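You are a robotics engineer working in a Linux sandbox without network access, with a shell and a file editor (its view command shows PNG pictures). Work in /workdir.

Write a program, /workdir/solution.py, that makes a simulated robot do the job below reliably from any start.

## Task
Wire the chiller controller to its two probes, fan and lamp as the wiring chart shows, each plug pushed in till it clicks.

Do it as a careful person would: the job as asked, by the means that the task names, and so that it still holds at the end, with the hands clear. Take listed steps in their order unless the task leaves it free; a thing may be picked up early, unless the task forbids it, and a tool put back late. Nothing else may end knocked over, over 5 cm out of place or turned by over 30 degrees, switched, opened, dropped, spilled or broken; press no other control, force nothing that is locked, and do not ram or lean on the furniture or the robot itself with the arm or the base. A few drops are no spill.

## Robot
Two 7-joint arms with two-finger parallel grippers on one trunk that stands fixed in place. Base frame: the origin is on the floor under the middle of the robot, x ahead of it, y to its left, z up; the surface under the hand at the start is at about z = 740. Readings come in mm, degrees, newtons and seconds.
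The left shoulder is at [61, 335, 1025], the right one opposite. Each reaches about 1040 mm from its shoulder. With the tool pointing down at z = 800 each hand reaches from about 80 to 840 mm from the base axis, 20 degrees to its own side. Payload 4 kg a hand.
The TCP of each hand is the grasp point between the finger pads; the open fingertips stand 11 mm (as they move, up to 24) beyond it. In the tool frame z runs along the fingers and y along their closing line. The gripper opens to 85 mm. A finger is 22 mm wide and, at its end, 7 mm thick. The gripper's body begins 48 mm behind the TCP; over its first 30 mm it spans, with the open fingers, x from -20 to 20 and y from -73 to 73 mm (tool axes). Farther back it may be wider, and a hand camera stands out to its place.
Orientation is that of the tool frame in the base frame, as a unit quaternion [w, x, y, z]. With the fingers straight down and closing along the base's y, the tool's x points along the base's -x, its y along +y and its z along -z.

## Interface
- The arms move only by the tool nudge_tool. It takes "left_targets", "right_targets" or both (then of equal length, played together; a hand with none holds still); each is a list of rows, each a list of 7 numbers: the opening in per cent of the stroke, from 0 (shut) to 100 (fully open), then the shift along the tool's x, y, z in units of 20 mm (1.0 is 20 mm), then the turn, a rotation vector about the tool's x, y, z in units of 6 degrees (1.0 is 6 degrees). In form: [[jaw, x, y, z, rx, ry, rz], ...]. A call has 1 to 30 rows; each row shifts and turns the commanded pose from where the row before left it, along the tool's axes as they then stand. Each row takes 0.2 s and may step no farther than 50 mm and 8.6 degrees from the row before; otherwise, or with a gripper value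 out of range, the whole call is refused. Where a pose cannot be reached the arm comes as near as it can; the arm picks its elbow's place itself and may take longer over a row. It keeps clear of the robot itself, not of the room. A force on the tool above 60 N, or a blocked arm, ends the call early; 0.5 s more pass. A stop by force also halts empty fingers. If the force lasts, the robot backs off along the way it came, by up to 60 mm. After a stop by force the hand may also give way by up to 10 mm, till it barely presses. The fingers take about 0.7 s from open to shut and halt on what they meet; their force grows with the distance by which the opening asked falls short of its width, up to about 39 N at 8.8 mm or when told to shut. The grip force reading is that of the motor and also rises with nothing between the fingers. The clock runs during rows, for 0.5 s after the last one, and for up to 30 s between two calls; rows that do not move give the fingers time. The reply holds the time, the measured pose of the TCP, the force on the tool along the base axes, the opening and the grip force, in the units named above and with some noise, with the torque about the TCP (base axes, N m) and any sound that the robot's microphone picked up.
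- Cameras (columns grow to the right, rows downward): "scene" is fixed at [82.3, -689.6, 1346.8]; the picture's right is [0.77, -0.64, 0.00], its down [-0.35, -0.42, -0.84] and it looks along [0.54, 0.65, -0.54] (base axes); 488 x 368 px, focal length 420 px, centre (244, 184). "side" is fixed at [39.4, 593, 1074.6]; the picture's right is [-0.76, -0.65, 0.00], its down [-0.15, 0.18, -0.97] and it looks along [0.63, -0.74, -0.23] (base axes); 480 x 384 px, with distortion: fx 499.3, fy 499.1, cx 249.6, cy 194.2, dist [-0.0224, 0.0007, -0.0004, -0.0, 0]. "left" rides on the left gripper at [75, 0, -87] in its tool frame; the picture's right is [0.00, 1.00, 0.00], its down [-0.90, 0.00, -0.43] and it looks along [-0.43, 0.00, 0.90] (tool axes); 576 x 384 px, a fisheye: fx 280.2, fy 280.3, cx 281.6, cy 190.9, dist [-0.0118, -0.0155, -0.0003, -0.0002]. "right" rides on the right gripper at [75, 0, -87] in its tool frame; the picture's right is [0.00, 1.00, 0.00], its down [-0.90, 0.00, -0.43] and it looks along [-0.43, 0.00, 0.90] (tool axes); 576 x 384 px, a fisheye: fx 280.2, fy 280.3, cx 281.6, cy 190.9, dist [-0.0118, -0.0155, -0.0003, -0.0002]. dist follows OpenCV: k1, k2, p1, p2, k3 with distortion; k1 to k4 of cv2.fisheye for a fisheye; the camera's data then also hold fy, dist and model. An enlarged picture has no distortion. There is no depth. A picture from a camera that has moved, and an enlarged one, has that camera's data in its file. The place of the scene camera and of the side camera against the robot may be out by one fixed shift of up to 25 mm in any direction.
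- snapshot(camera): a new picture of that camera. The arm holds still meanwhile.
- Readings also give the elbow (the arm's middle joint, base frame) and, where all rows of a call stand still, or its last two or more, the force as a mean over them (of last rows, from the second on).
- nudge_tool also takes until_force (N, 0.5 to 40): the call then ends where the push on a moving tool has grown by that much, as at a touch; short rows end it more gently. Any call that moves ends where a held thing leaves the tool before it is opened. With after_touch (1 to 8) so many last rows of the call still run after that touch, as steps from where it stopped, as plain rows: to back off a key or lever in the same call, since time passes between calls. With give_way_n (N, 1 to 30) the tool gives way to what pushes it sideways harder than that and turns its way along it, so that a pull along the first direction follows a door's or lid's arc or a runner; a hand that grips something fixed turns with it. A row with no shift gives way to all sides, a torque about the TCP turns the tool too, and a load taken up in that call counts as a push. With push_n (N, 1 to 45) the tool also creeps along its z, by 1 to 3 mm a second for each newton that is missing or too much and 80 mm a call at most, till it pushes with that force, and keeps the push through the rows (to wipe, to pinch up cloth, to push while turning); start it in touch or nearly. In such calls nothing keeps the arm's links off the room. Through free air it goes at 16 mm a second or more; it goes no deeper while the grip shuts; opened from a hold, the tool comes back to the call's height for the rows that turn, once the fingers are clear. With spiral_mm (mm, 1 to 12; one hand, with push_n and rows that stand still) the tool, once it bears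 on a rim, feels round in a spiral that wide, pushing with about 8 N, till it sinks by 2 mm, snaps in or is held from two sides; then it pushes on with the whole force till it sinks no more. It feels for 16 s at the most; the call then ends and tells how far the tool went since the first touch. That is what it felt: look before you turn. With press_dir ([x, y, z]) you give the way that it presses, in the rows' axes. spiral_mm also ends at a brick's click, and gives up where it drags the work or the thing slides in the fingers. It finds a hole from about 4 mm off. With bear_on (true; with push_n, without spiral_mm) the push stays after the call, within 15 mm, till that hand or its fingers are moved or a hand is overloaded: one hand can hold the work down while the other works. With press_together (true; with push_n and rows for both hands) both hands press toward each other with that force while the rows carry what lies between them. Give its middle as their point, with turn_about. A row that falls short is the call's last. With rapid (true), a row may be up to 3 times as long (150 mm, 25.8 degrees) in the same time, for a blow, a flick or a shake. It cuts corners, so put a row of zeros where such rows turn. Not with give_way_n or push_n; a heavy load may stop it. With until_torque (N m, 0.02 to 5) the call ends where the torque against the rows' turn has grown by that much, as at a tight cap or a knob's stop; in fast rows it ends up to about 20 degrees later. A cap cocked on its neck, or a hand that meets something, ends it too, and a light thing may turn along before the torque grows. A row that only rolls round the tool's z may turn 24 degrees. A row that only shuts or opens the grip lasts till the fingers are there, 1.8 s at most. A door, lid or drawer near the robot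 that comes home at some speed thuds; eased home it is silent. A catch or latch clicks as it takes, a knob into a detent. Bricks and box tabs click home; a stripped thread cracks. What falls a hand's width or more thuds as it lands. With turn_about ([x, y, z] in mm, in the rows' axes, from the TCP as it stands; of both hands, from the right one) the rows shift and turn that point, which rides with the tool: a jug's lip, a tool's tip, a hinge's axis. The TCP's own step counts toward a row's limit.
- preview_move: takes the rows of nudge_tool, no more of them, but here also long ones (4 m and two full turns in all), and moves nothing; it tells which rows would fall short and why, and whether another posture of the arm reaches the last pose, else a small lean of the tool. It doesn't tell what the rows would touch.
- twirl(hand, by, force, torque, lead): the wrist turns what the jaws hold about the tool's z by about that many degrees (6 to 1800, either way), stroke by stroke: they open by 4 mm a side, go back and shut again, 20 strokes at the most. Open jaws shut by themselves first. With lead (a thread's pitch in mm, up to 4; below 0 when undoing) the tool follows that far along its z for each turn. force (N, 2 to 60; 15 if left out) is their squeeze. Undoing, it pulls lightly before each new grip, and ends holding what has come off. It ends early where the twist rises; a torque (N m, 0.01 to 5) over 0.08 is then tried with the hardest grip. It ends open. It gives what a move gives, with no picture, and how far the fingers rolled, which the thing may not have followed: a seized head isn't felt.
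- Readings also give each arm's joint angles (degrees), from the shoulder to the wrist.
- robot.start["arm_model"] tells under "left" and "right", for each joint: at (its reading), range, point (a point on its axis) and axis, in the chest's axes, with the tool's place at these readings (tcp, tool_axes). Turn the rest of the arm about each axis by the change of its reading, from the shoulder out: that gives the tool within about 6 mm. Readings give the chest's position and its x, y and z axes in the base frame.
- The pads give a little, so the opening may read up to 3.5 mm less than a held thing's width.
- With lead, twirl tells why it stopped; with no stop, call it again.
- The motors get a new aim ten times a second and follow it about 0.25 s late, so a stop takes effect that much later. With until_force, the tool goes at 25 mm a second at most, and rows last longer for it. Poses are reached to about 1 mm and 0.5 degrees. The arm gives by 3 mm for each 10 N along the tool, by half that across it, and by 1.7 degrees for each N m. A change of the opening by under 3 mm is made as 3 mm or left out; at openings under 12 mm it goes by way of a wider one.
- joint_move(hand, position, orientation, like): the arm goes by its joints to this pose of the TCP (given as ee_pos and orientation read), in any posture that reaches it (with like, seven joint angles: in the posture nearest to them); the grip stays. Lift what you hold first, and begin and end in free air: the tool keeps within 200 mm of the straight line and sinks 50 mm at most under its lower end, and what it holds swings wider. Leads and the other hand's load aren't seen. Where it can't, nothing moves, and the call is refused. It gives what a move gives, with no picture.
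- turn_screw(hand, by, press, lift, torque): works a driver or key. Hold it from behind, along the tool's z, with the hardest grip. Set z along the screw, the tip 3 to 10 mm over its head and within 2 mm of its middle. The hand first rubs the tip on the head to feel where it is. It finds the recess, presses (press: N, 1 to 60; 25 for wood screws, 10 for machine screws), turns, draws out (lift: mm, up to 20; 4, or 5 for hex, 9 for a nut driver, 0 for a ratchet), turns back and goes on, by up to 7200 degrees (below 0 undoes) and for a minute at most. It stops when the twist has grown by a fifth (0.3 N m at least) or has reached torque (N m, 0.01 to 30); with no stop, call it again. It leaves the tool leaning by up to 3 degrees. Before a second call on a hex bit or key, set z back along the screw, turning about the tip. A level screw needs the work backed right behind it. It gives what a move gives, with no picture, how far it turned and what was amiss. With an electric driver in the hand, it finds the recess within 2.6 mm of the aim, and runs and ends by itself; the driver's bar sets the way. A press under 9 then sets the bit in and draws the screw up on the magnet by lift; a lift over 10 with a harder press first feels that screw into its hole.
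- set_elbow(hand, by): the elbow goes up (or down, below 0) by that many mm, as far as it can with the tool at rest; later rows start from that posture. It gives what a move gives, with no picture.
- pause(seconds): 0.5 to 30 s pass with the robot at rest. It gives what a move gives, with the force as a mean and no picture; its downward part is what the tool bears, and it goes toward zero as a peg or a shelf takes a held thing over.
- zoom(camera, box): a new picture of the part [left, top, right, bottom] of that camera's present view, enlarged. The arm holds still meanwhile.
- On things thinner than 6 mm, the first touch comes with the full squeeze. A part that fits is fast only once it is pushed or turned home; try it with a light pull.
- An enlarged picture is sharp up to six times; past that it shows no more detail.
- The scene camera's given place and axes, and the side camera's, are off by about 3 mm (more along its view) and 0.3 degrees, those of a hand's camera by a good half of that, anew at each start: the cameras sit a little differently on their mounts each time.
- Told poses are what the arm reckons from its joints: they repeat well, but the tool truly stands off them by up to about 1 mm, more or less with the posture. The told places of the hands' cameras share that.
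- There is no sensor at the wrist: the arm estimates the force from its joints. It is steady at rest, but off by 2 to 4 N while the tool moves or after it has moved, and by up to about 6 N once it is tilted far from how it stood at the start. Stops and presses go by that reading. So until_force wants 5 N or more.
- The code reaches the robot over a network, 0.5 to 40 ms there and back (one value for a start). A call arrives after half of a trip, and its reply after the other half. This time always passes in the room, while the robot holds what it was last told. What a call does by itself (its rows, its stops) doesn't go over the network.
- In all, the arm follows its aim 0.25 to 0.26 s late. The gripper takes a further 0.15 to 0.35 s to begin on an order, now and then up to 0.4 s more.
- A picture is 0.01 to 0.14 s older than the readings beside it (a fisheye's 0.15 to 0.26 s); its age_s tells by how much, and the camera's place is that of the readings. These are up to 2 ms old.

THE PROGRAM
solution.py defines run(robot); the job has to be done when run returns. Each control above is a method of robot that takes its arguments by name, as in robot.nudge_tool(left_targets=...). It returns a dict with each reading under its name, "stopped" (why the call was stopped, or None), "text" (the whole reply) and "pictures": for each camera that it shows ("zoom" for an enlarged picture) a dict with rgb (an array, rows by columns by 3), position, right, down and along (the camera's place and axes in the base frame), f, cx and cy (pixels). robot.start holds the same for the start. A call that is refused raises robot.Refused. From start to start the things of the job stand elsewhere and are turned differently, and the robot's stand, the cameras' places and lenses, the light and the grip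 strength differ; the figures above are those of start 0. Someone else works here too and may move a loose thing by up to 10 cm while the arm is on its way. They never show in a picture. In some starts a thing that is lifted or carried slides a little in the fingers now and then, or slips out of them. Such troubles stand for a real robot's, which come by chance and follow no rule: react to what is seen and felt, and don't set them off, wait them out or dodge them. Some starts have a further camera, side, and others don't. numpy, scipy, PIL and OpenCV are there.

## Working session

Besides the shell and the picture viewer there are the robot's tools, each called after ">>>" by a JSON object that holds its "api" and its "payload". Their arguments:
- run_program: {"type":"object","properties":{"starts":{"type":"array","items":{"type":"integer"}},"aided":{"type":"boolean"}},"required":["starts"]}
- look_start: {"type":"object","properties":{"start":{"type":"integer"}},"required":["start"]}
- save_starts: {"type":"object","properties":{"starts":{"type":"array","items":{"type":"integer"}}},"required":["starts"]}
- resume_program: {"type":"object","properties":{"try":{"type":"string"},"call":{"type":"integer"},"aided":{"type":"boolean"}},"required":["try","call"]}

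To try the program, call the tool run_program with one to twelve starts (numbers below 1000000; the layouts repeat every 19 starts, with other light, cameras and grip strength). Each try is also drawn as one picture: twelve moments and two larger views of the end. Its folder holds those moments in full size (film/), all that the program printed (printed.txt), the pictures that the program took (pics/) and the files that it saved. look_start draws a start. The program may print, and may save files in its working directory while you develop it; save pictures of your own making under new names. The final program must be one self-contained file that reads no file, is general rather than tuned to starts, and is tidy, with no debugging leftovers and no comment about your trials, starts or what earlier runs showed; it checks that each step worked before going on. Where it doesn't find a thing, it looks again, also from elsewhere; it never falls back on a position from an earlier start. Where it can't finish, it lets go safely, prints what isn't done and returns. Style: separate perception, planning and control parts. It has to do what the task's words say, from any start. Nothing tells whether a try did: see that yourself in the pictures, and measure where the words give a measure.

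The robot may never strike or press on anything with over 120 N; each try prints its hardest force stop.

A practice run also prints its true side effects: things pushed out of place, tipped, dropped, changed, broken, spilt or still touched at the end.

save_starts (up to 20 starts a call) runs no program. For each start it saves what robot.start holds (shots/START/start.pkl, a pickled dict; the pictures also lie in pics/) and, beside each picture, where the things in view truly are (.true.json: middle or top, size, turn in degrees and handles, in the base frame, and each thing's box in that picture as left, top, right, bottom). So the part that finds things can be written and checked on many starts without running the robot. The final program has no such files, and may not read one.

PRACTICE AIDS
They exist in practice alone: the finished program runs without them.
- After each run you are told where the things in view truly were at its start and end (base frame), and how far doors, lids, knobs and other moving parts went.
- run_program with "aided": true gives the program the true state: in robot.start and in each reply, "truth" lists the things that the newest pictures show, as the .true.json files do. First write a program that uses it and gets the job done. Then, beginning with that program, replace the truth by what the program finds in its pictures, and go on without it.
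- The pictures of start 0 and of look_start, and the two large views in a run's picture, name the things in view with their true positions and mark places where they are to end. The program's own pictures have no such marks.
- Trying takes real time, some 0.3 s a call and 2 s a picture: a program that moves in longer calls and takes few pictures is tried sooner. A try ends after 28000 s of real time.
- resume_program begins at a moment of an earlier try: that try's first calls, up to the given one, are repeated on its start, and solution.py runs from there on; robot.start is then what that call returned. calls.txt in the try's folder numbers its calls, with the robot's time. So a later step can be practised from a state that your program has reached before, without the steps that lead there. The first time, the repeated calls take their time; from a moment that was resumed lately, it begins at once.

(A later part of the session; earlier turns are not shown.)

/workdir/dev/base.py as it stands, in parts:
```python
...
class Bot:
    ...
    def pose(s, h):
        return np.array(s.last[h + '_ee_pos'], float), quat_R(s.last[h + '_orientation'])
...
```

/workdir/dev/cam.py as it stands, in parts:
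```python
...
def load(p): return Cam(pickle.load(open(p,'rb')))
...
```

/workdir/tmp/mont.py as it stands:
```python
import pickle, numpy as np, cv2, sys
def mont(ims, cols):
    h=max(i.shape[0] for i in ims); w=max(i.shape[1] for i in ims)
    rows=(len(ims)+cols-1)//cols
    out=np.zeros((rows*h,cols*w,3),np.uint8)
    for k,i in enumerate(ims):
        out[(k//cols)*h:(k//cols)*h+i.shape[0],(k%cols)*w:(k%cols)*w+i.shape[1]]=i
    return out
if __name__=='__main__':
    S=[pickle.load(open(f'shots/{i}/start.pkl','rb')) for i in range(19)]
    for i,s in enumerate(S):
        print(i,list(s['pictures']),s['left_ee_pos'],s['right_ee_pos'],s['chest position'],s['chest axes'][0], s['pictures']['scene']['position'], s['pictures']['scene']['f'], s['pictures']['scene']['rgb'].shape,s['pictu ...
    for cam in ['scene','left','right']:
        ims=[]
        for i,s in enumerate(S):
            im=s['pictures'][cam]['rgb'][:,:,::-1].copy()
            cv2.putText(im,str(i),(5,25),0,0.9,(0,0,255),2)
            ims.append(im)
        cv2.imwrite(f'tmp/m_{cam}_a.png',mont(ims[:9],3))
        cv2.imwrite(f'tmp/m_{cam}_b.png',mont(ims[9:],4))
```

```bash
mkdir -p /workdir/src; cd /workdir; cat > src/p0_head.py <<'E'
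"""Wire the chiller controller to its probes, fan and lamp as the chart shows.

Units are mm, degrees and newtons; places are in the robot's base frame.
The file has four parts: geometry, perception, planning and control.
"""
from dataclasses import dataclass, field, replace
from itertools import permutations

import cv2
import numpy as np
from scipy import ndimage
from scipy.optimize import least_squares
from scipy.spatial.transform import Rotation

HANDS = ("left", "right")
SIDE = {"left": 1.0, "right": -1.0}
UP = np.array([0.0, 0.0, 1.0])

# The bench and the boxes on it.
TABLE_Z = 740.0
SOCKET_Z = TABLE_Z + 35.0
SOCKET_RING = 4.0           # radius of the bright ring round a socket
PORT_PITCH = 48.0

# A plug, measured along its axis from the front of its body.
BODY_LENGTH, BODY_WIDTH = 28.0, 14.0
PIN_LENGTH, PIN_RADIUS = 30.0, 3.15
SLEEVE_LENGTH = 10.0        # the black strain relief
LYING_Z = TABLE_Z + BODY_WIDTH / 2
HUES = {"red": 2.0, "yellow": 47.0, "green": 135.0, "blue": 221.0}

# The gripper, in the tool frame.
STROKE = 85.2
FINGER_HALF_WIDTH = 11.0
FINGERTIP = 24.5            # how far the nearly shut fingertips stand beyond the TCP
CAMERA_AT = np.array([75.0, 0.0, -87.0])
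E
cat > src/p1_geometry.py <<'E'


# =============================================================================
# Geometry
# =============================================================================

def unit(vector):
    return np.asarray(vector, float) / np.linalg.norm(vector)


def level(heading):
    """The level unit vector that points `heading` degrees left of the base's x."""
    return np.array([np.cos(np.radians(heading)), np.sin(np.radians(heading)), 0.0])


def heading_of(vector):
    return float(np.degrees(np.arctan2(vector[1], vector[0])))


def wrap(angle, middle=0.0):
    """The same angle, within 180 degrees of `middle`."""
    return (angle - middle + 180.0) % 360.0 - 180.0 + middle


def tool_axes(heading, tilt=0.0):
    """Fingers down, leaning `tilt` degrees towards `heading`, with the camera behind them."""
    turn = Rotation.from_euler("ZY", [heading, -tilt], degrees=True).as_matrix()
    return turn @ np.diag([-1.0, 1.0, -1.0])


@dataclass(frozen=True)
class Pose:
    place: np.ndarray
    axes: np.ndarray

    def shifted(self, shift):
        return Pose(self.place + shift, self.axes)

    def to_base(self, points):
        return self.place + np.asarray(points, float) @ self.axes.T

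    def to_tool(self, points):
        return (np.asarray(points, float) - self.place) @ self.axes

    def turn_to(self, other):
        """The rotation vector (degrees, own axes) that leads to the other pose."""
        return Rotation.from_matrix(self.axes.T @ other.axes).as_rotvec(degrees=True)


class View:
    """A picture with its camera: a fisheye snapshot or a distortion-free enlargement."""

    def __init__(self, picture, shift=0.0):
        self.rgb = np.asarray(picture["rgb"])
        self.place = np.array(picture["position"], float) + shift
        self.axes = np.array([picture[k] for k in ("right", "down", "along")], float)
        self.focal = np.array([picture["f"], picture.get("fy", picture["f"])], float)
        self.centre = np.array([picture["cx"], picture["cy"]], float) - 0.5
        self.fisheye = np.array(picture["dist"]) if picture.get("model") == "fisheye" else None

    def _stretch(self, angle):
        return 1.0 + sum(k * angle ** (2 * i + 2) for i, k in enumerate(self.fisheye))

    def project(self, points):
        seen = (np.asarray(points, float) - self.place) @ self.axes.T
        if self.fisheye is None:
            flat = seen[..., :2] / np.maximum(seen[..., 2:], 1e-3)
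        else:
            off_axis = np.linalg.norm(seen[..., :2], axis=-1, keepdims=True) + 1e-9
            angle = np.minimum(np.arctan2(off_axis, seen[..., 2:]), 1.5)
            flat = seen[..., :2] / off_axis * angle * self._stretch(angle)
        return flat * self.focal + self.centre

    def ray(self, pixels):
        flat = (np.asarray(pixels, float) - self.centre) / self.focal
        radius = np.linalg.norm(flat, axis=-1, keepdims=True) + 1e-9
        angle = np.arctan(radius)
        if self.fisheye is not None:
            for _ in range(10):
                angle = radius / self._stretch(angle)
        return np.concatenate([flat / radius * np.sin(angle), np.cos(angle)], -1) @ self.axes

    def hit(self, pixels, point, normal):
        """Where the rays of these pixels meet a plane."""
        ray = self.ray(pixels)
        return self.place + ray * (np.dot(point - self.place, normal) / (ray @ normal))[..., None]

    def sees(self, points, margin=1.0):
        pixels = self.project(points)
        size = np.array(self.rgb.shape[1::-1])
        return np.all((pixels >= margin) & (pixels <= size - 1 - margin), axis=-1)

    def sample(self, image, points):
        """The image's values at a two-dimensional array of base points; 0 outside it."""
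        pixels = self.project(points).astype(np.float32)
        return cv2.remap(image, pixels[..., 0], pixels[..., 1], cv2.INTER_LINEAR)


def grid(origin, across, down, columns, rows):
    """Points of a plane: `columns` and `rows` are distances along `across` and `down`."""
    return (np.asarray(origin, float) + np.asarray(columns)[None, :, None] * across
            + np.asarray(rows)[:, None, None] * down)
E
cat > src/p2a_colour.py <<'E'


# =============================================================================
# Perception
# =============================================================================

def balanced(rgb):
    """The picture as floats from 0 to 1, with the cast of its grey parts taken out."""
    image = rgb.astype(np.float32) / 255.0
    pixels = image[::4, ::4].reshape(-1, 3)
    top, low = pixels.max(axis=1), pixels.min(axis=1)
    grey = pixels[(low > 0.15) & (top < 0.95) & (top - low < 0.22 * top)]
    if len(grey) < 100:
        return image
    return image / np.median(grey / grey.mean(axis=1, keepdims=True), axis=0)


def colourfulness(rgb):
    """For each lead colour, an image of how saturated each pixel of that hue is."""
    image = cv2.GaussianBlur(balanced(rgb), (0, 0), 0.8)
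    hue = cv2.cvtColor(image, cv2.COLOR_RGB2HSV)[..., 0]
    strength = (image.max(axis=2) - image.min(axis=2)) / (image.max(axis=2) + 0.06)
    return {name: strength * (np.abs(wrap(hue - middle)) < 21.0) for name, middle in HUES.items()}


def disc(radius):
    size = 2 * int(round(radius)) + 1
    return cv2.getStructuringElement(cv2.MORPH_ELLIPSE, (size, size))


def find_blue_box(view):
    """The middle of the blue box's lower front edge, or None: it tells where the boxes stand."""
    step = 2.0
    points = grid([150.0, -700.0, TABLE_Z], level(90), level(0),
                  np.arange(0, 1400, step), np.arange(0, 800, step))
    blue = view.sample(colourfulness(view.rgb)["blue"], points) > 0.36
    solid = cv2.morphologyEx(blue.astype(np.uint8), cv2.MORPH_OPEN, np.ones((11, 11), np.uint8))
    labels, count = ndimage.label(solid)
    found = []
    for index in range(1, count + 1):
        blob = points[labels == index]
        near = np.percentile(blob[:, 0], 1)
        edge = blob[blob[:, 0] < near + 12.0]
        width, breadth = np.ptp(edge[:, 1]), np.ptp(blob[:, 1])
        if 55.0 < width < 100.0 and breadth < 160.0 and 50.0 < np.ptp(blob[:, 0]) < 230.0:
            found.append((abs(width - 75.0), np.array([near, edge[:, 1].mean(), TABLE_Z])))
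    return min(found, key=lambda item: item[0])[1] if found else None
E
cat > dev/lib.py <<'E'
import glob, pickle, json, sys
sys.path.insert(0,'/workdir/tmp')
from mont import mont
for _f in sorted(glob.glob('/workdir/src/p[0-9]*.py')): exec(compile(open(_f).read(),_f,'exec'))
np.set_printoptions(precision=2,suppress=True,linewidth=200)
def P(path): return pickle.load(open(path,'rb'))
E
python3 - <<'E'
exec(open('dev/lib.py').read())
for i in range(19):
    out=[]
    for k in (i,i+19):
        s=P(f'shots/{k}/start.pkl')
        for h in HANDS:
            b=find_blue_box(View(s['pictures'][h])); out.append(None if b is None else tuple(int(x) for x in b[:2]-[0,180]))
    print(i,out)
E
```

```text
0 [(714, -56), (672, -46), (716, -45), None]
1 [None, None, (596, 94), None]
2 [(714, -5), (668, 9), (710, -8), (668, 5)]
3 [(654, 50), None, (652, 46), None]
4 [(602, -97), (600, -9), None, (598, -37)]
5 [None, (594, 16), (602, -46), None]
6 [(594, 41), (600, 102), None, None]
7 [(482, 71), None, (480, 77), (484, 184)]
8 [(714, 50), (672, 51), (706, 44), (670, 60)]
9 [(718, 49), None, (706, 42), None]
10 [(708, 97), None, (706, 99), None]
11 [None, (548, 59), None, (538, 81)]
12 [None, None, None, (538, 114)]
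13 [None, None, None, (540, 27)]
14 [(598, -17), (596, 14), (602, -3), None]
15 [(654, 6), None, (654, 0), None]
16 [None, None, None, None]
17 [None, None, None, None]
18 [None, None, None, (538, 104)]
```

```bash
cd /workdir; python3 - <<'E'
exec(open('dev/lib.py').read())
ims=[]
for k in (0,1,16,17):
    s=P(f'shots/{k}/start.pkl'); v=View(s['pictures']['left'])
    c=colourfulness(v.rgb)['blue']
    ims+= [v.rgb[:,:,::-1], cv2.cvtColor((c*400).clip(0,255).astype(np.uint8),cv2.COLOR_GRAY2BGR)]
cv2.imwrite('tmp/v.png',cv2.resize(mont(ims,4),None,fx=0.7,fy=0.7))
E
```

```text
(no output)
```

View /workdir/tmp/v.png

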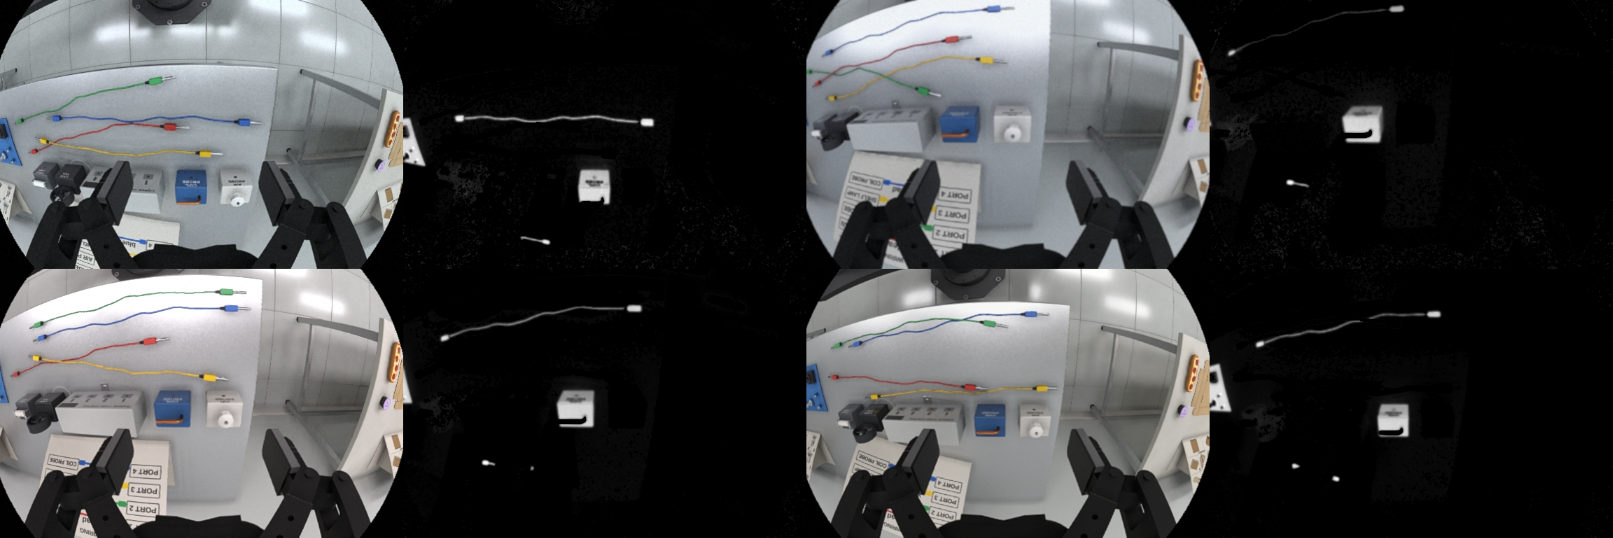

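```bash
cd /workdir; python3 - <<'E'
s=open('src/p2a_colour.py').read()
s=s.replace("""    solid = cv2.morphologyEx(blue.astype(np.uint8), cv2.MORPH_OPEN, np.ones((11, 11), np.uint8))
    labels, count = ndimage.label(solid)
""","""    solid = ndimage.binary_fill_holes(ndimage.binary_closing(blue, np.ones((3, 3))))
    labels, count = ndimage.label(ndimage.binary_opening(solid, np.ones((11, 11))))
""")
s=s.replace("if 55.0 < width < 100.0 and breadth < 160.0 and 50.0 < np.ptp(blob[:, 0]) < 230.0:","if 55.0 < width < 100.0 and breadth < 160.0 and 25.0 < np.ptp(blob[:, 0]) < 230.0:")
open('src/p2a_colour.py','w').write(s)
E
python3 - <<'E'
exec(open('dev/lib.py').read())
for i in range(19):
    out=[]
    for k in (i,i+19):
        s=P(f'shots/{k}/start.pkl')
        for h in HANDS:
            b=find_blue_box(View(s['pictures'][h])); out.append(None if b is None else tuple(int(x) for x in b[:2]-[0,180]))
    print(i,out)
E
```

```text
0 [(670, -54), (674, -44), (668, -47), None]
1 [(588, 85), None, (566, 100), None]
2 [(668, -1), (668, 9), (668, 0), (668, 7)]
3 [(616, 49), None, (622, 51), (624, 59)]
4 [(572, -97), (600, -9), (584, -96), (598, -37)]
5 [(586, -49), (594, 16), (570, -49), (400, -840)]
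6 [(594, 41), (600, 102), (408, -745), None]
7 [(482, 71), None, (480, 77), (484, 184)]
8 [(668, 48), (672, 51), (668, 49), (670, 61)]
9 [(672, 50), None, (666, 50), (671, 57)]
10 [(670, 96), None, (668, 102), None]
11 [(532, -5), (548, 59), (544, 1), (538, 81)]
12 [(518, 50), None, (536, 46), (538, 114)]
13 [(542, -56), None, (542, -52), (540, 27)]
14 [(598, -17), (596, 14), (572, 0), None]
15 [(616, 0), None, (618, 0), None]
16 [(590, 42), None, (586, 38), None]
17 [(568, -2), None, (590, -12), None]
18 [(542, 57), None, (538, 39), (538, 104)]
```

```bash
cd /workdir; python3 - <<'E'
s=open('src/p2a_colour.py').read()
i=s.index('def find_blue_box')
s=s[:i]+'''def find_blue_box(view):
    """The middle of the blue box's lower front edge, or None: it tells where the boxes stand."""
    step = 2.0
    points = grid([150.0, view.place[1] - 330.0, TABLE_Z], level(90), level(0),
                  np.arange(0, 660, step), np.arange(0, 800, step))
    blue = view.sample(colourfulness(view.rgb)["blue"], points) > 0.36
    solid = ndimage.binary_fill_holes(ndimage.binary_closing(blue, np.ones((3, 3))))
    labels, _ = ndimage.label(ndimage.binary_opening(solid, np.ones((11, 11))))
    found = []
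    for rows, columns in ndimage.find_objects(labels):
        breadth, depth = (step * (span.stop - span.start) for span in (columns, rows))
        at_border = columns.start < 3 or columns.stop > blue.shape[1] - 3
        if at_border or not (60.0 < breadth < 160.0 and 25.0 < depth < 230.0):
            continue
        near = rows.start
        while near > 0 and solid[near - 1, columns].mean() > 0.25:
            near -= 1
        edge = points[near:near + 4, columns][solid[near:near + 4, columns]]
        found.append((breadth, np.array([points[near, 0, 0], edge[:, 1].mean(), TABLE_Z])))
    return min(found, key=lambda item: item[0])[1] if found else None
'''
open('src/p2a_colour.py','w').write(s)
E
python3 - <<'E'
exec(open('dev/lib.py').read())
for i in range(19):
    out=[]
    for k in (i,i+19):
        s=P(f'shots/{k}/start.pkl')
        for h in HANDS:
            b=find_blue_box(View(s['pictures'][h])); out.append(None if b is None else tuple(int(x) for x in b[:2]-[0,180]))
    print(i,out)
E
```

```text
0 [(668, -54), None, (668, -48), None]
1 [(588, 85), None, (566, 101), None]
2 [(668, 0), None, (668, 0), None]
3 [(616, 49), None, (622, 51), None]
4 [(572, -95), None, (582, -96), None]
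5 [(584, -49), None, (570, -47), None]
6 [(570, 46), None, (570, 51), None]
7 [(482, 72), None, (480, 77), None]
8 [(668, 47), None, (668, 49), None]
9 [(672, 50), None, (666, 50), None]
10 [(668, 98), None, (668, 103), None]
11 [(532, -5), None, (542, 0), None]
12 [(536, 53), None, (536, 45), None]
13 [(538, -51), None, (540, -51), None]
14 [(582, -8), None, (572, 0), None]
15 [(616, 0), None, (618, 0), None]
16 [(582, 48), None, (586, 39), None]
17 [(568, -1), None, (590, -12), None]
18 [(538, 57), None, (536, 39), None]
```

```bash
cd /workdir; python3 - <<'E'
s=open('src/p1_geometry.py').read()
s=s.replace('''class View:
''','''@dataclass(frozen=True)
class Stance:
    """A hand's pose by heading and tilt. The heading is not wrapped: it tells the wrist's way."""
    place: np.ndarray
    heading: float = 0.0
    tilt: float = 0.0

    @property
    def pose(self):
        return Pose(self.place, tool_axes(self.heading, self.tilt))

    def shifted(self, shift):
        return replace(self, place=self.place + shift)

    def raised_to(self, height):
        return self.shifted(UP * (height - self.place[2]))

    def towards(self, other, part):
        return Stance(*(a + (b - a) * part for a, b in (
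            (self.place, other.place), (self.heading, other.heading), (self.tilt, other.tilt))))


def stance_with(tool_point, place, heading, tilt):
    """The stance that puts a point given in the tool frame at this place."""
    return Stance(place - tool_axes(heading, tilt) @ tool_point, heading, tilt)


def stance_of(pose, near_heading):
    heading = wrap(heading_of(pose.axes[:, 1]) - 90.0, near_heading)
    tilt = np.degrees(np.arctan2(pose.axes[:, 2] @ level(heading), -pose.axes[2, 2]))
    return Stance(pose.place, heading, float(tilt))


class View:
''')
open('src/p1_geometry.py','w').write(s)
E
cat > src/p4a_arms.py <<'E'


# =============================================================================
# Control
# =============================================================================

def rows_between(aim, poses, jaw):
    """nudge_tool's rows that lead from the commanded pose through these poses."""
    rows = []
    for pose in poses:
        rows.append([jaw, *(aim.to_tool(pose.place) / 20.0).tolist(),
                     *(aim.turn_to(pose) / 6.0).tolist()])
        aim = pose
    return rows


def in_steps(start, stances, step, turn):
    """Poses along a path of stances, at most `step` mm and `turn` degrees apart."""
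    poses = []
    for end in stances:
        angle = np.hypot(end.heading - start.heading, end.tilt - start.tilt)
        count = int(np.ceil(max(np.linalg.norm(end.place - start.place) / step, angle / turn, 1e-3)))
        poses += [start.towards(end, (i + 1) / count).pose for i in range(count)]
        start = end
    return poses


class Arms:
    """Moves the hands and takes their pictures; keeps track of the commanded poses."""

    def __init__(self, robot):
        self.robot = robot
        self.reading = robot.start
        self.aim = {hand: self.pose(hand) for hand in HANDS}
        self.heading = dict.fromkeys(HANDS, 0.0)
        self.jaw = dict.fromkeys(HANDS, 100.0)
        self.camera_offset = {hand: np.zeros(3) for hand in HANDS}

    def pose(self, hand):
        w, x, y, z = self.reading[hand + "_orientation"]
        return Pose(np.array(self.reading[hand + "_ee_pos"], float),
                    Rotation.from_quat([x, y, z, w]).as_matrix())

    def stance(self, hand):
        return stance_of(self.aim[hand], self.heading[hand])

    def force(self, hand):
        return np.array(self.reading[hand + "_ft_force"], float)

    def opening(self, hand):
        return float(self.reading[hand + "_grip_width"])

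    def play(self, paths, **options):
        """Runs lists of poses, one for each hand; tells whether they ran without a stop."""
        length = max(len(poses) for poses in paths.values())
        paths = {hand: poses + poses[-1:] * (length - len(poses)) for hand, poses in paths.items()}
        for first in range(0, length, 30):
            part = {hand: poses[first:first + 30] for hand, poses in paths.items()}
            self.reading = self.robot.nudge_tool(**options, **{
                hand + "_targets": rows_between(self.aim[hand], poses, self.jaw[hand])
                for hand, poses in part.items()})
            stopped = bool(self.reading["stopped"])
            for hand, poses in part.items():
                self.aim[hand] = self.pose(hand) if stopped else poses[-1]
                for pose in poses:
                    self.heading[hand] = stance_of(pose, self.heading[hand]).heading
            if stopped:
                return False
        return True

    def travel(self, paths, step=45.0, turn=8.0):
        """Moves hands through free air along lists of stances; tells whether they arrived."""
        self.play({hand: in_steps(self.stance(hand), stances, step, turn)
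                   for hand, stances in paths.items()})
        return all(self.is_at(hand, stances[-1].pose) for hand, stances in paths.items())

    def is_at(self, hand, pose, within=4.0):
        now = self.pose(hand)
        return (np.linalg.norm(now.place - pose.place) < within
                and np.linalg.norm(now.turn_to(pose)) < within * 0.6)

    def set_opening(self, hand, width):
        """Sets the opening that the next rows ask for."""
        self.jaw[hand] = float(np.clip(100.0 * width / STROKE, 0.0, 100.0))

    def snapshot(self, hand):
        return self._view(hand, self.robot.snapshot(camera=hand)["pictures"][hand])

    def zoom(self, hand, points, least=96.0):
        """An enlarged picture of the part of the hand camera's view that holds these points."""
        pixels = self.lens(hand).project(points).reshape(-1, 2)
        size = np.array(self.robot.start["pictures"][hand]["rgb"].shape[1::-1])
        low, high = pixels.min(axis=0), pixels.max(axis=0)
        half = np.minimum(np.maximum(high - low, least), size) / 2.0
        middle = np.clip((low + high) / 2.0, half, size - half)
        box = [int(round(value)) for value in (*(middle - half), *(middle + half))]
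        return self._view(hand, self.robot.zoom(camera=hand, box=box)["pictures"]["zoom"])

    def lens(self, hand):
        """The hand camera as it stands now, for aiming; its picture is not a new one."""
        start = self.robot.start
        w, x, y, z = start[hand + "_orientation"]
        then = Pose(np.array(start[hand + "_ee_pos"], float), Rotation.from_quat([x, y, z, w]).as_matrix())
        now, view = self.pose(hand), View(start["pictures"][hand])
        view.place = now.to_base(then.to_tool(view.place) + self.camera_offset[hand])
        view.axes = view.axes @ then.axes @ now.axes.T
        return view

    def _view(self, hand, picture):
        return View(picture, self.pose(hand).axes @ self.camera_offset[hand])
E
cat > dev/collect.py <<'E'


import pickle, time
def run(robot):
    arms = Arms(robot); D = {}
    def keep(name, hand, view):
        D[name] = (dict(view.__dict__), arms.pose(hand).place, arms.pose(hand).axes, arms.opening(hand))
    def go(paths):
        ok = arms.travel(paths)
        print('go', ok, [(h, np.round(arms.pose(h).place - paths[h][-1].place, 1).tolist(), arms.reading[h + '_joint angles']) for h in paths], arms.reading['stopped'])
    box = find_blue_box(View(robot.start['pictures']['left']))
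    O = box - [10, 180, 0]
    def at(u, v, z): return np.array([O[0] - u, O[1] + v, z])
    D['O'] = O
    go({h: [stance_with(CAMERA_AT, at(205, 230 * SIDE[h], 1110), 0, 0)] for h in HANDS})
    for h in HANDS:
        keep('top_' + h, h, arms.snapshot(h))
        keep('fing_' + h, h, arms.zoom(h, arms.pose(h).to_base([[11, -55, 11], [11, 55, 11]])))
    h = 'left'
    keep('topz_' + h, h, arms.zoom(h, [at(u, v, 747) for u in (20, 260) for v in (0, 400)]))
    go({h: [stance_with(CAMERA_AT, at(290, 170 * SIDE[h], 1050), 0, 25)] for h in HANDS})
    for h in HANDS:
        for k, v in enumerate((60, 250)):
            keep('row%d_%s' % (k, h), h, arms.zoom(h, [at(0, (v + dv) * SIDE[h], z) for dv in (-115, 115) for z in (760, 820)]))
    go({'left': [stance_with(CAMERA_AT, at(150, 60, 1180), 0, 32)], 'right': [stance_with(CAMERA_AT, at(205, -330, 1110), 0, 0)]})
    keep('chart', 'left', arms.snapshot('left'))
    keep('chartz', 'left', arms.zoom('left', [at(u, v, z) for u, z in ((-150, 790), (-290, 960)) for v in (-260, 260)]))
    pickle.dump(D, open('D.pkl', 'wb'))
    go({'left': [stance_with(CAMERA_AT, at(205, 330, 1110), 0, 0)]})
    for h, vs in (('left', (290, -24)), ('right', (24, -290))):
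        for v in vs:
            path = [Stance(at(230, 300 * SIDE[h], 900), 90 * SIDE[h], 14), Stance(at(230, 300 * SIDE[h], 768), 90 * SIDE[h], 14), Stance(at(130, v, 840), 0, 14), Stance(at(60, v, 797), 0, 14), Stance(at(20, v, 797), 0, 14)]
            r = robot.preview_move(**{h + '_targets': rows_between(arms.aim[h], [s.pose for s in path], 30.0)})
            print(h, v, {k: x for k, x in r.items() if k not in ('text', 'truth')})
E
cat > dev/build.sh <<'E'
#!/bin/bash
cd /workdir; cat src/p[0-9]*.py "$@" > solution.py; python3 -m py_compile solution.py && wc -l solution.py
E
chmod +x dev/build.sh; dev/build.sh dev/collect.py
```

```text
365 solution.py
```

>>> {"api": "run_program", "payload": {"starts": [7,10]}}

```text
start 7: the program ran to its end; ended at 10 s after 19 calls; force stops 0; side effects: none; picture: runs/007_start7/film.png
truly, at the start (base frame, mm): green lead middle [246.0, 101.0, 743.0]; green plug middle [235.0, 358.0, 747.0], turned -94.0 degrees; green plug middle [257.0, -156.0, 747.0], turned -94.0 degrees; blue lead middle [311.0, 148.0, 743.0]; blue plug middle [309.0, 405.0, 747.0], turned -108.0 degrees; blue plug middle [312.0, -109.0, 747.0], turned -73.0 degrees; red lead middle [355.0, 46.0, 743.0]; red plug middle [338.0, 302.0, 747.0], turned -74.0 degrees; red plug middle [372.0, -211.0, 747.0], turned -78.0 degrees; yellow lead middle [368.0, 14.0, 744.0]; yellow plug middle [383.0, 251.0, 747.0], turned -113.0 degrees; yellow plug middle [315.0, -229.0, 747.0], turned -126.0 degrees; wiring chart middle [734.0, 137.0, 873.0], turned -84.0 degrees
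truly, at the end (base frame, mm): green lead middle [246.0, 101.0, 743.0]; green plug middle [235.0, 358.0, 747.0], turned -94.0 degrees; green plug middle [257.0, -156.0, 747.0], turned -94.0 degrees; blue lead middle [311.0, 148.0, 743.0]; blue plug middle [309.0, 405.0, 747.0], turned -108.0 degrees; blue plug middle [312.0, -109.0, 747.0], turned -73.0 degrees; red lead middle [355.0, 46.0, 743.0]; red plug middle [338.0, 302.0, 747.0], turned -74.0 degrees; red plug middle [372.0, -211.0, 747.0], turned -78.0 degrees; yellow lead middle [368.0, 14.0, 744.0]; yellow plug middle [383.0, 251.0, 747.0], turned -113.0 degrees; yellow plug middle [315.0, -229.0, 747.0], turned -126.0 degrees; valve ball middle [418.0, -420.0, 766.0], turned 90.0 degrees; valve body middle [343.0, -459.0, 768.0], turned -90.0 degrees; valve ball middle [468.0, -420.0, 766.0], turned 90.0 degrees; pump plunger middle [453.0, -495.0, 785.0], turned 90.0 degrees
go True [('left', [0.8, -0.1, 0.3], [99.8, 14.3, 112.1, 113.9, -13.9, 72.0, -162.6]), ('right', [-0.1, -0.5, -0.2], [28.3, 5.1, -3.1, 105.8, 0.2, 69.2, 148.4])] None
go True [('left', [0.2, 0.4, 0.9], [129.0, 45.1, 150.2, 137.7, -35.2, 62.5, -144.4]), ('right', [-0.2, 0.1, 0.1], [44.7, -2.0, -21.8, 122.8, 28.5, 52.2, 96.9])] None
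go True [('left', [0.5, 0.6, 1.3], [117.0, 35.5, 123.5, 101.1, -33.4, 67.7, -172.9]), ('right', [-0.2, -0.4, -0.4], [56.3, -1.9, 41.7, 112.6, 1.1, 68.7, 165.0])] None
go True [('left', [0.4, 0.7, 0.6], [90.9, 5.3, 114.3, 112.7, -5.4, 69.7, -154.7])] None
left 290 {'stopped': None, 'left hand would fall short': "row 2, 3, 4 (row 2: the arm would meet the robot's body; short by 125.0 mm and 0.0 degrees; another posture of the arm reaches the last pose)", 'pictures': {}}
left -24 {'stopped': None, 'left hand would fall short': "row 2, 3 (row 2: the arm would meet the robot's body; short by 125.0 mm and 0.0 degrees; another posture of the arm reaches the last pose)", 'pictures': {}}
right 24 {'stopped': None, 'every row is in reach': '', 'pictures': {}}
right -290 {'stopped': None, 'every row is in reach': '', 'pictures': {}}

start 10: the program ran to its end; ended at 7 s after 19 calls; force stops 0; side effects: none; picture: runs/007_start10/film.png
truly, at the start (base frame, mm): green lead middle [454.0, 5.0, 743.0]; green plug middle [442.0, 262.0, 747.0], turned -95.0 degrees; green plug middle [467.0, -252.0, 747.0], turned -96.0 degrees; blue lead middle [473.0, 166.0, 743.0]; blue plug middle [476.0, 423.0, 747.0], turned -111.0 degrees; blue plug middle [476.0, -91.0, 747.0], turned -82.0 degrees; red lead middle [531.0, 141.0, 743.0]; red plug middle [526.0, 398.0, 747.0], turned -94.0 degrees; red plug middle [534.0, -116.0, 747.0], turned -84.0 degrees; yellow lead middle [608.0, 86.0, 743.0]; yellow plug middle [595.0, 343.0, 747.0], turned -90.0 degrees; yellow plug middle [620.0, -170.0, 747.0], turned -84.0 degrees; valve ball middle [618.0, -420.0, 766.0], turned 90.0 degrees; valve body middle [543.0, -459.0, 768.0], turned -90.0 degrees
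truly, at the end (base frame, mm): green lead middle [454.0, 5.0, 743.0]; green plug middle [442.0, 262.0, 747.0], turned -95.0 degrees; green plug middle [467.0, -252.0, 747.0], turned -96.0 degrees; blue lead middle [473.0, 166.0, 743.0]; blue plug middle [476.0, 423.0, 747.0], turned -111.0 degrees; blue plug middle [476.0, -91.0, 747.0], turned -82.0 degrees; red lead middle [531.0, 141.0, 743.0]; red plug middle [526.0, 398.0, 747.0], turned -94.0 degrees; red plug middle [534.0, -116.0, 747.0], turned -84.0 degrees; yellow lead middle [608.0, 86.0, 743.0]; yellow plug middle [595.0, 343.0, 747.0], turned -90.0 degrees; yellow plug middle [620.0, -170.0, 747.0], turned -84.0 degrees; valve ball middle [618.0, -420.0, 766.0], turned 90.0 degrees; valve body middle [543.0, -459.0, 768.0], turned -90.0 degrees; valve ball middle [668.0, -420.0, 766.0], turned 90.0 degrees; pump plunger middle [653.0, -495.0, 785.0], turned 90.0 degrees
go True [('left', [0.1, -0.2, 0.1], [37.6, 32.0, 63.2, 83.2, -28.5, 82.1, -154.1]), ('right', [0.3, 0.0, -0.6], [4.2, 32.7, -33.6, 71.7, 17.5, 81.0, 143.6])] None
go True [('left', [0.4, 0.1, 0.3], [91.8, 13.9, 95.2, 120.0, -23.2, 37.9, -164.2]), ('right', [0.7, -0.4, 0.7], [20.6, 16.8, -27.7, 102.9, 34.6, 49.1, 113.6])] None
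go True [('left', [0.7, -0.8, 0.3], [71.2, 32.8, 85.8, 79.1, -38.4, 65.5, -169.9]), ('right', [-0.8, -0.6, -0.1], [-11.9, 28.9, -38.7, 79.1, 17.9, 77.8, 153.3])] None
go True [('left', [0.1, 0.7, -0.2], [26.3, 36.1, 69.3, 81.2, -33.7, 85.4, -138.1])] None
left 290 {'stopped': None, 'left hand would fall short': 'row 1, 2, 3 (row 1: joint 6, 7 at its end (1 is at the shoulder); short by 16.0 mm and 10.0 degrees; another posture of the arm reaches the last pose)', 'pictures': {}}
left -24 {'stopped': None, 'left hand would fall short': 'row 1, 2, 3 (row 1: joint 6, 7 at its end (1 is at the shoulder); short by 16.0 mm and 10.0 degrees; another posture of the arm reaches the last pose)', 'pictures': {}}
right 24 {'stopped': None, 'every row is in reach': '', 'pictures': {}}
right -290 {'stopped': None, 'every row is in reach': '', 'pictures': {}}
```

```bash
cd /workdir; cat > src/p1b_kin.py <<'E'


class ArmModel:
    """One arm's kinematics, from the model given at the start."""

    def __init__(self, start, hand):
        model = start["arm_model"][hand]
        chest = Pose(np.array(start["chest position"], float), np.array(start["chest axes"], float).T)
        self.rest = np.array(model["at"], float)
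        self.low, self.high = np.array(model["range"], float).T
        self.points = chest.to_base(model["point"])
        self.axes = np.array([unit(axis) for axis in model["axis"]]) @ chest.axes.T
        self.tool = Pose(chest.to_base(model["tcp"]), chest.axes @ np.array(model["tool_axes"], float).T)

    def forward(self, joints):
        """The tool's pose, and each joint's point and axis."""
        turns = Rotation.from_rotvec(self.axes * (joints - self.rest)[:, None], degrees=True).as_matrix()
        carried, points, axes = Pose(np.zeros(3), np.eye(3)), [], []
        for point, axis, turn in zip(self.points, self.axes, turns):
            points.append(carried.to_base(point))
            axes.append(carried.axes @ axis)
            carried = Pose(carried.to_base(point - turn @ point), carried.axes @ turn)
        tool = Pose(carried.to_base(self.tool.place), carried.axes @ self.tool.axes)
        return tool, np.array(points), np.array(axes)

    def jacobian(self, joints):
        """The tool's pose and its motion (mm, radians) for a radian of each joint."""
        tool, points, axes = self.forward(joints)
        return tool, np.hstack([np.cross(axes, tool.place - points), axes]).T
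E
python3 - <<'E'
exec(open('dev/lib.py').read())
for i in list(range(19))+[20,26,29]:
    s=P(f'shots/{i}/start.pkl')
    print(i,s['left_joint angles'],s['left_elbow'],s['right_joint angles'],s['right_elbow'])
s=P('shots/7/start.pkl')
for h,q in (('left',[129.0, 45.1, 150.2, 137.7, -35.2, 62.5, -144.4]),('right',[44.7, -2.0, -21.8, 122.8, 28.5, 52.2, 96.9])):
    m=ArmModel(s,h); t,p,a=m.forward(np.array(q)); print(t.place,stance_of(t,0)); print(p)
    t,p,a=m.forward(np.zeros(7)); print(t.place,t.axes); print(np.hstack([p,a]))
E
```

```text
0 [8.7, 17.1, -24.2, 83.6, 7.0, 80.7, 147.1] [179.9, 318.0, 1428.1] [-41.9, 21.1, -83.4, 84.1, 21.0, 93.0, 140.2] [160.9, -435.0, 1419.8]
1 [18.8, 20.4, 36.4, 78.4, -12.0, 84.9, -163.1] [204.9, 287.8, 1418.1] [39.8, 14.0, -1.9, 75.8, 0.5, 90.1, 138.4] [142.0, -269.2, 1432.9]
2 [7.4, 8.5, -13.8, 88.0, 2.1, 83.7, 158.7] [121.1, 327.9, 1440.9] [-0.3, 20.3, -39.3, 83.0, 12.8, 81.3, 140.9] [202.3, -337.9, 1421.1]
3 [-37.1, 24.1, -83.2, 83.9, 23.7, 92.8, 135.9] [186.2, 439.0, 1410.9] [15.2, 21.5, -24.4, 72.4, 8.7, 87.9, 141.6] [208.0, -295.9, 1417.0]
4 [15.9, 24.3, -24.6, 81.5, 10.2, 76.3, 139.0] [224.9, 288.9, 1409.0] [43.9, 23.3, 72.9, 92.2, -22.5, 81.1, -148.7] [190.9, -218.1, 1409.0]
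5 [4.0, 33.3, -35.9, 70.6, 19.0, 81.9, 142.0] [287.0, 321.1, 1379.1] [-29.1, 29.4, -65.7, 81.7, 26.7, 85.7, 144.3] [232.1, -436.1, 1393.9]
6 [-10.5, 16.6, -23.6, 90.3, 6.8, 74.5, 165.9] [174.9, 356.9, 1429.1] [1.9, 16.6, -33.0, 76.9, 9.0, 89.0, 146.0] [177.0, -332.0, 1429.1]
7 [26.1, 19.6, 53.9, 89.6, -16.0, 79.0, -150.6] [193.8, 272.7, 1420.1] [39.2, 17.5, -5.9, 82.0, 1.8, 80.6, 134.8] [161.0, -254.0, 1425.9]
8 [-12.2, 11.3, -38.8, 88.1, 7.1, 83.2, 153.1] [134.8, 352.9, 1438.1] [1.5, 21.7, -38.7, 83.8, 13.7, 79.2, 139.3] [212.1, -332.8, 1417.0]
9 [-38.2, 23.3, -82.8, 84.6, 23.1, 92.2, 136.9] [180.0, 438.0, 1413.8] [-8.6, 30.2, -45.7, 76.2, 21.3, 82.3, 144.0] [263.9, -368.2, 1390.9]
10 [33.4, 26.7, 65.7, 85.6, -24.3, 83.4, -147.2] [227.1, 231.0, 1397.9] [1.0, 20.0, -36.4, 85.0, 11.9, 79.0, 141.8] [200.2, -334.1, 1422.0]
11 [-12.8, 26.9, -45.2, 78.8, 18.9, 81.9, 148.2] [240.1, 377.9, 1401.9] [-27.6, 20.4, -67.8, 86.3, 18.8, 85.9, 139.8] [181.0, -404.0, 1420.9]
12 [-24.8, 17.2, -60.6, 86.0, 14.9, 85.5, 144.1] [164.0, 388.2, 1428.1] [37.3, 12.8, -3.7, 76.5, 0.8, 90.8, 139.1] [137.1, -278.1, 1435.2]
13 [-18.5, 22.1, -61.5, 84.4, 19.4, 84.9, 137.1] [202.0, 386.9, 1417.1] [-48.4, 21.9, -88.5, 88.8, 22.0, 90.5, 140.1] [151.9, -450.9, 1417.2]
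14 [-19.2, 22.8, -43.0, 86.9, 15.7, 76.4, 154.8] [207.9, 388.8, 1414.1] [-20.0, 16.3, -54.8, 84.9, 13.3, 85.6, 145.3] [164.0, -375.9, 1429.9]
15 [-1.5, 19.8, -39.3, 84.8, 12.6, 79.9, 141.6] [198.1, 340.0, 1421.7] [-17.0, 18.1, -53.8, 86.3, 14.7, 82.9, 142.8] [177.8, -373.9, 1426.0]
16 [-39.0, 28.0, -72.8, 83.4, 26.6, 88.0, 147.2] [203.1, 457.9, 1399.0] [16.8, 21.5, -22.5, 71.7, 8.0, 88.2, 141.9] [207.0, -291.9, 1416.9]
17 [-33.6, 19.3, -73.4, 82.5, 18.4, 91.6, 141.7] [165.0, 411.9, 1424.0] [-21.0, 16.8, -57.9, 79.5, 14.1, 91.3, 144.6] [166.0, -378.9, 1429.0]
18 [-8.3, 12.7, -37.9, 81.2, 7.8, 88.6, 150.9] [147.0, 349.1, 1436.0] [16.7, 21.1, -21.9, 71.9, 7.6, 88.4, 142.5] [204.0, -293.0, 1417.9]
20 [-49.5, 33.1, -85.2, 91.4, 33.0, 86.1, 142.8] [196.9, 508.0, 1380.9] [6.0, 22.8, -34.4, 84.4, 13.0, 76.8, 138.8] [220.1, -320.0, 1414.0]
26 [30.2, 23.6, 64.1, 84.5, -21.2, 84.9, -146.2] [214.0, 251.0, 1408.2] [11.7, 23.3, -28.9, 81.6, 11.3, 78.0, 139.1] [221.9, -303.1, 1412.0]
29 [-3.4, 11.7, -10.1, 82.4, 2.0, 86.1, 173.4] [144.2, 339.9, 1436.8] [-1.0, 31.0, -38.0, 74.7, 18.8, 80.4, 144.2] [273.1, -341.1, 1387.1]
[ 286.91  243.25 1003.68] Stance(place=array([ 286.91,  243.25, 1003.68]), heading=0.036630083962620574, tilt=25.330451058378692)
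[[  60.1   330.1   896.4 ]
 [  64.24  326.69 1024.8 ]
 [ -24.58  206.93 1173.27]
 [-115.51   85.88 1319.6 ]
 [  64.33  188.44 1294.75]
 [ 154.4   243.01 1283.38]
 [ 226.14  243.11 1132.02]]
[  60.18  328.85 2069.42] [[-1.  0. -0.]
 [-0. -1.  0.]
 [-0.  0.  1.]]
[[  60.1   330.1   896.4     0.      0.     -1.  ]
 [  60.15  335.47 1024.8     0.      1.      0.  ]
 [  60.13  341.81 1235.12    0.      0.      1.  ]
 [  60.17  335.48 1445.58    0.      1.     -0.  ]
 [  60.23  329.15 1654.     -0.      0.      1.  ]
 [  60.19  328.92 1759.92   -0.      1.     -0.  ]
 [  60.17  328.8  1927.42   -0.      0.      1.  ]]
[ 286.6   -97.21 1002.99] Stance(place=array([ 286.6 ,  -97.21, 1002.99]), heading=-0.1918581421468275, tilt=25.071073955026172)
[[  60.1  -329.9   896.4 ]
 [  63.88 -333.76 1024.8 ]
 [  63.13 -343.4  1235.05]
 [  52.09 -346.01 1445.22]
 [ 118.84 -180.12 1337.98]
 [ 155.57  -97.02 1283.39]
 [ 226.4   -97.18 1131.6 ]]
[  60.27 -328.64 2069.46] [[-1.  0.  0.]
 [-0. -1. -0.]
 [ 0. -0.  1.]]
[[  60.1  -329.9   896.4     0.      0.      1.  ]
 [  60.08 -335.3  1024.8     0.      1.      0.  ]
 [  60.1  -341.63 1235.18   -0.     -0.     -1.  ]
 [  60.12 -335.26 1445.56    0.      1.      0.  ]
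 [  60.12 -328.91 1653.96   -0.      0.     -1.  ]
 [  60.12 -328.71 1759.96   -0.      1.      0.  ]
 [  60.23 -328.57 1927.46   -0.      0.     -1.  ]]
```

```bash
cd /workdir; python3 - <<'E'
s=open('src/p4a_arms.py').read()
s=s.replace('''    def is_at(self''','''    def take_posture(self, hand, stance, joints):
        """Goes to a stance by the joints, in the posture nearest to these angles."""
        x, y, z, w = Rotation.from_matrix(stance.pose.axes).as_quat().tolist()
        try:
            self.reading = self.robot.joint_move(hand=hand, position=stance.place.tolist(),
                                                 orientation=[w, x, y, z], like=list(joints))
        except self.robot.Refused as refusal:
            print(f"The {hand} arm could not change its posture: {refusal}")
            return False
        arrived = self.is_at(hand, stance.pose)
        self.aim[hand] = stance.pose if arrived else self.pose(hand)
        self.heading[hand] = stance.heading
        return arrived

    def is_at(self''')
open('src/p4a_arms.py','w').write(s)
s=open('dev/collect.py').read()
s=s.replace('''    go({h: [stance_with(CAMERA_AT, at(205, 230 * SIDE[h], 1110), 0, 0)] for h in HANDS})
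''','''    LIKE = [-45, 30, -85, 90, 30, 88, 135]
    for h in HANDS:
        ok = arms.take_posture(h, stance_with(CAMERA_AT, at(205, 230 * SIDE[h], 1110), 0, 0), LIKE)
        print('posture', ok, arms.reading['t'], arms.reading[h + '_joint angles'])
''')
i=s.index("    for h, vs in (('left'")
s=s[:i]+'''    T = robot.start['truth']
    V = {'red': (72, -180), 'green': (290, 24), 'yellow': (-24, -290), 'blue': (180, -72)}
    for c in V:
        ps = sorted([t['centre'] for t in T if t['name'] == c + ' plug'], key=lambda p: -p[1])
        for h, p, v in zip(HANDS, ps, V[c]):
            g = np.array([min(p[0], O[0] - 80), p[1] - 19 * SIDE[h], 768])
            path = [Stance(g + [0, 0, 110], 90 * SIDE[h], 14), Stance(g, 90 * SIDE[h], 14), Stance(g + [0, 0, 70], 90 * SIDE[h], 14), Stance(at(130, v, 840), 0, 14), Stance(at(60, v, 797), 0, 14), Stance(at(20, v, 797), 0, 14)]
            r = robot.preview_move(**{h + '_targets': rows_between(arms.aim[h], [s.pose for s in path], 30.0)})
            if 'every row is in reach' not in r: print('SHORT', c, h, p, v, r['text'])
'''
s=s.replace("print('go', ok,","if not ok or 1: print('go', ok,")
open('dev/collect.py','w').write(s)
E
dev/build.sh dev/collect.py
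```

```text
415 solution.py
```

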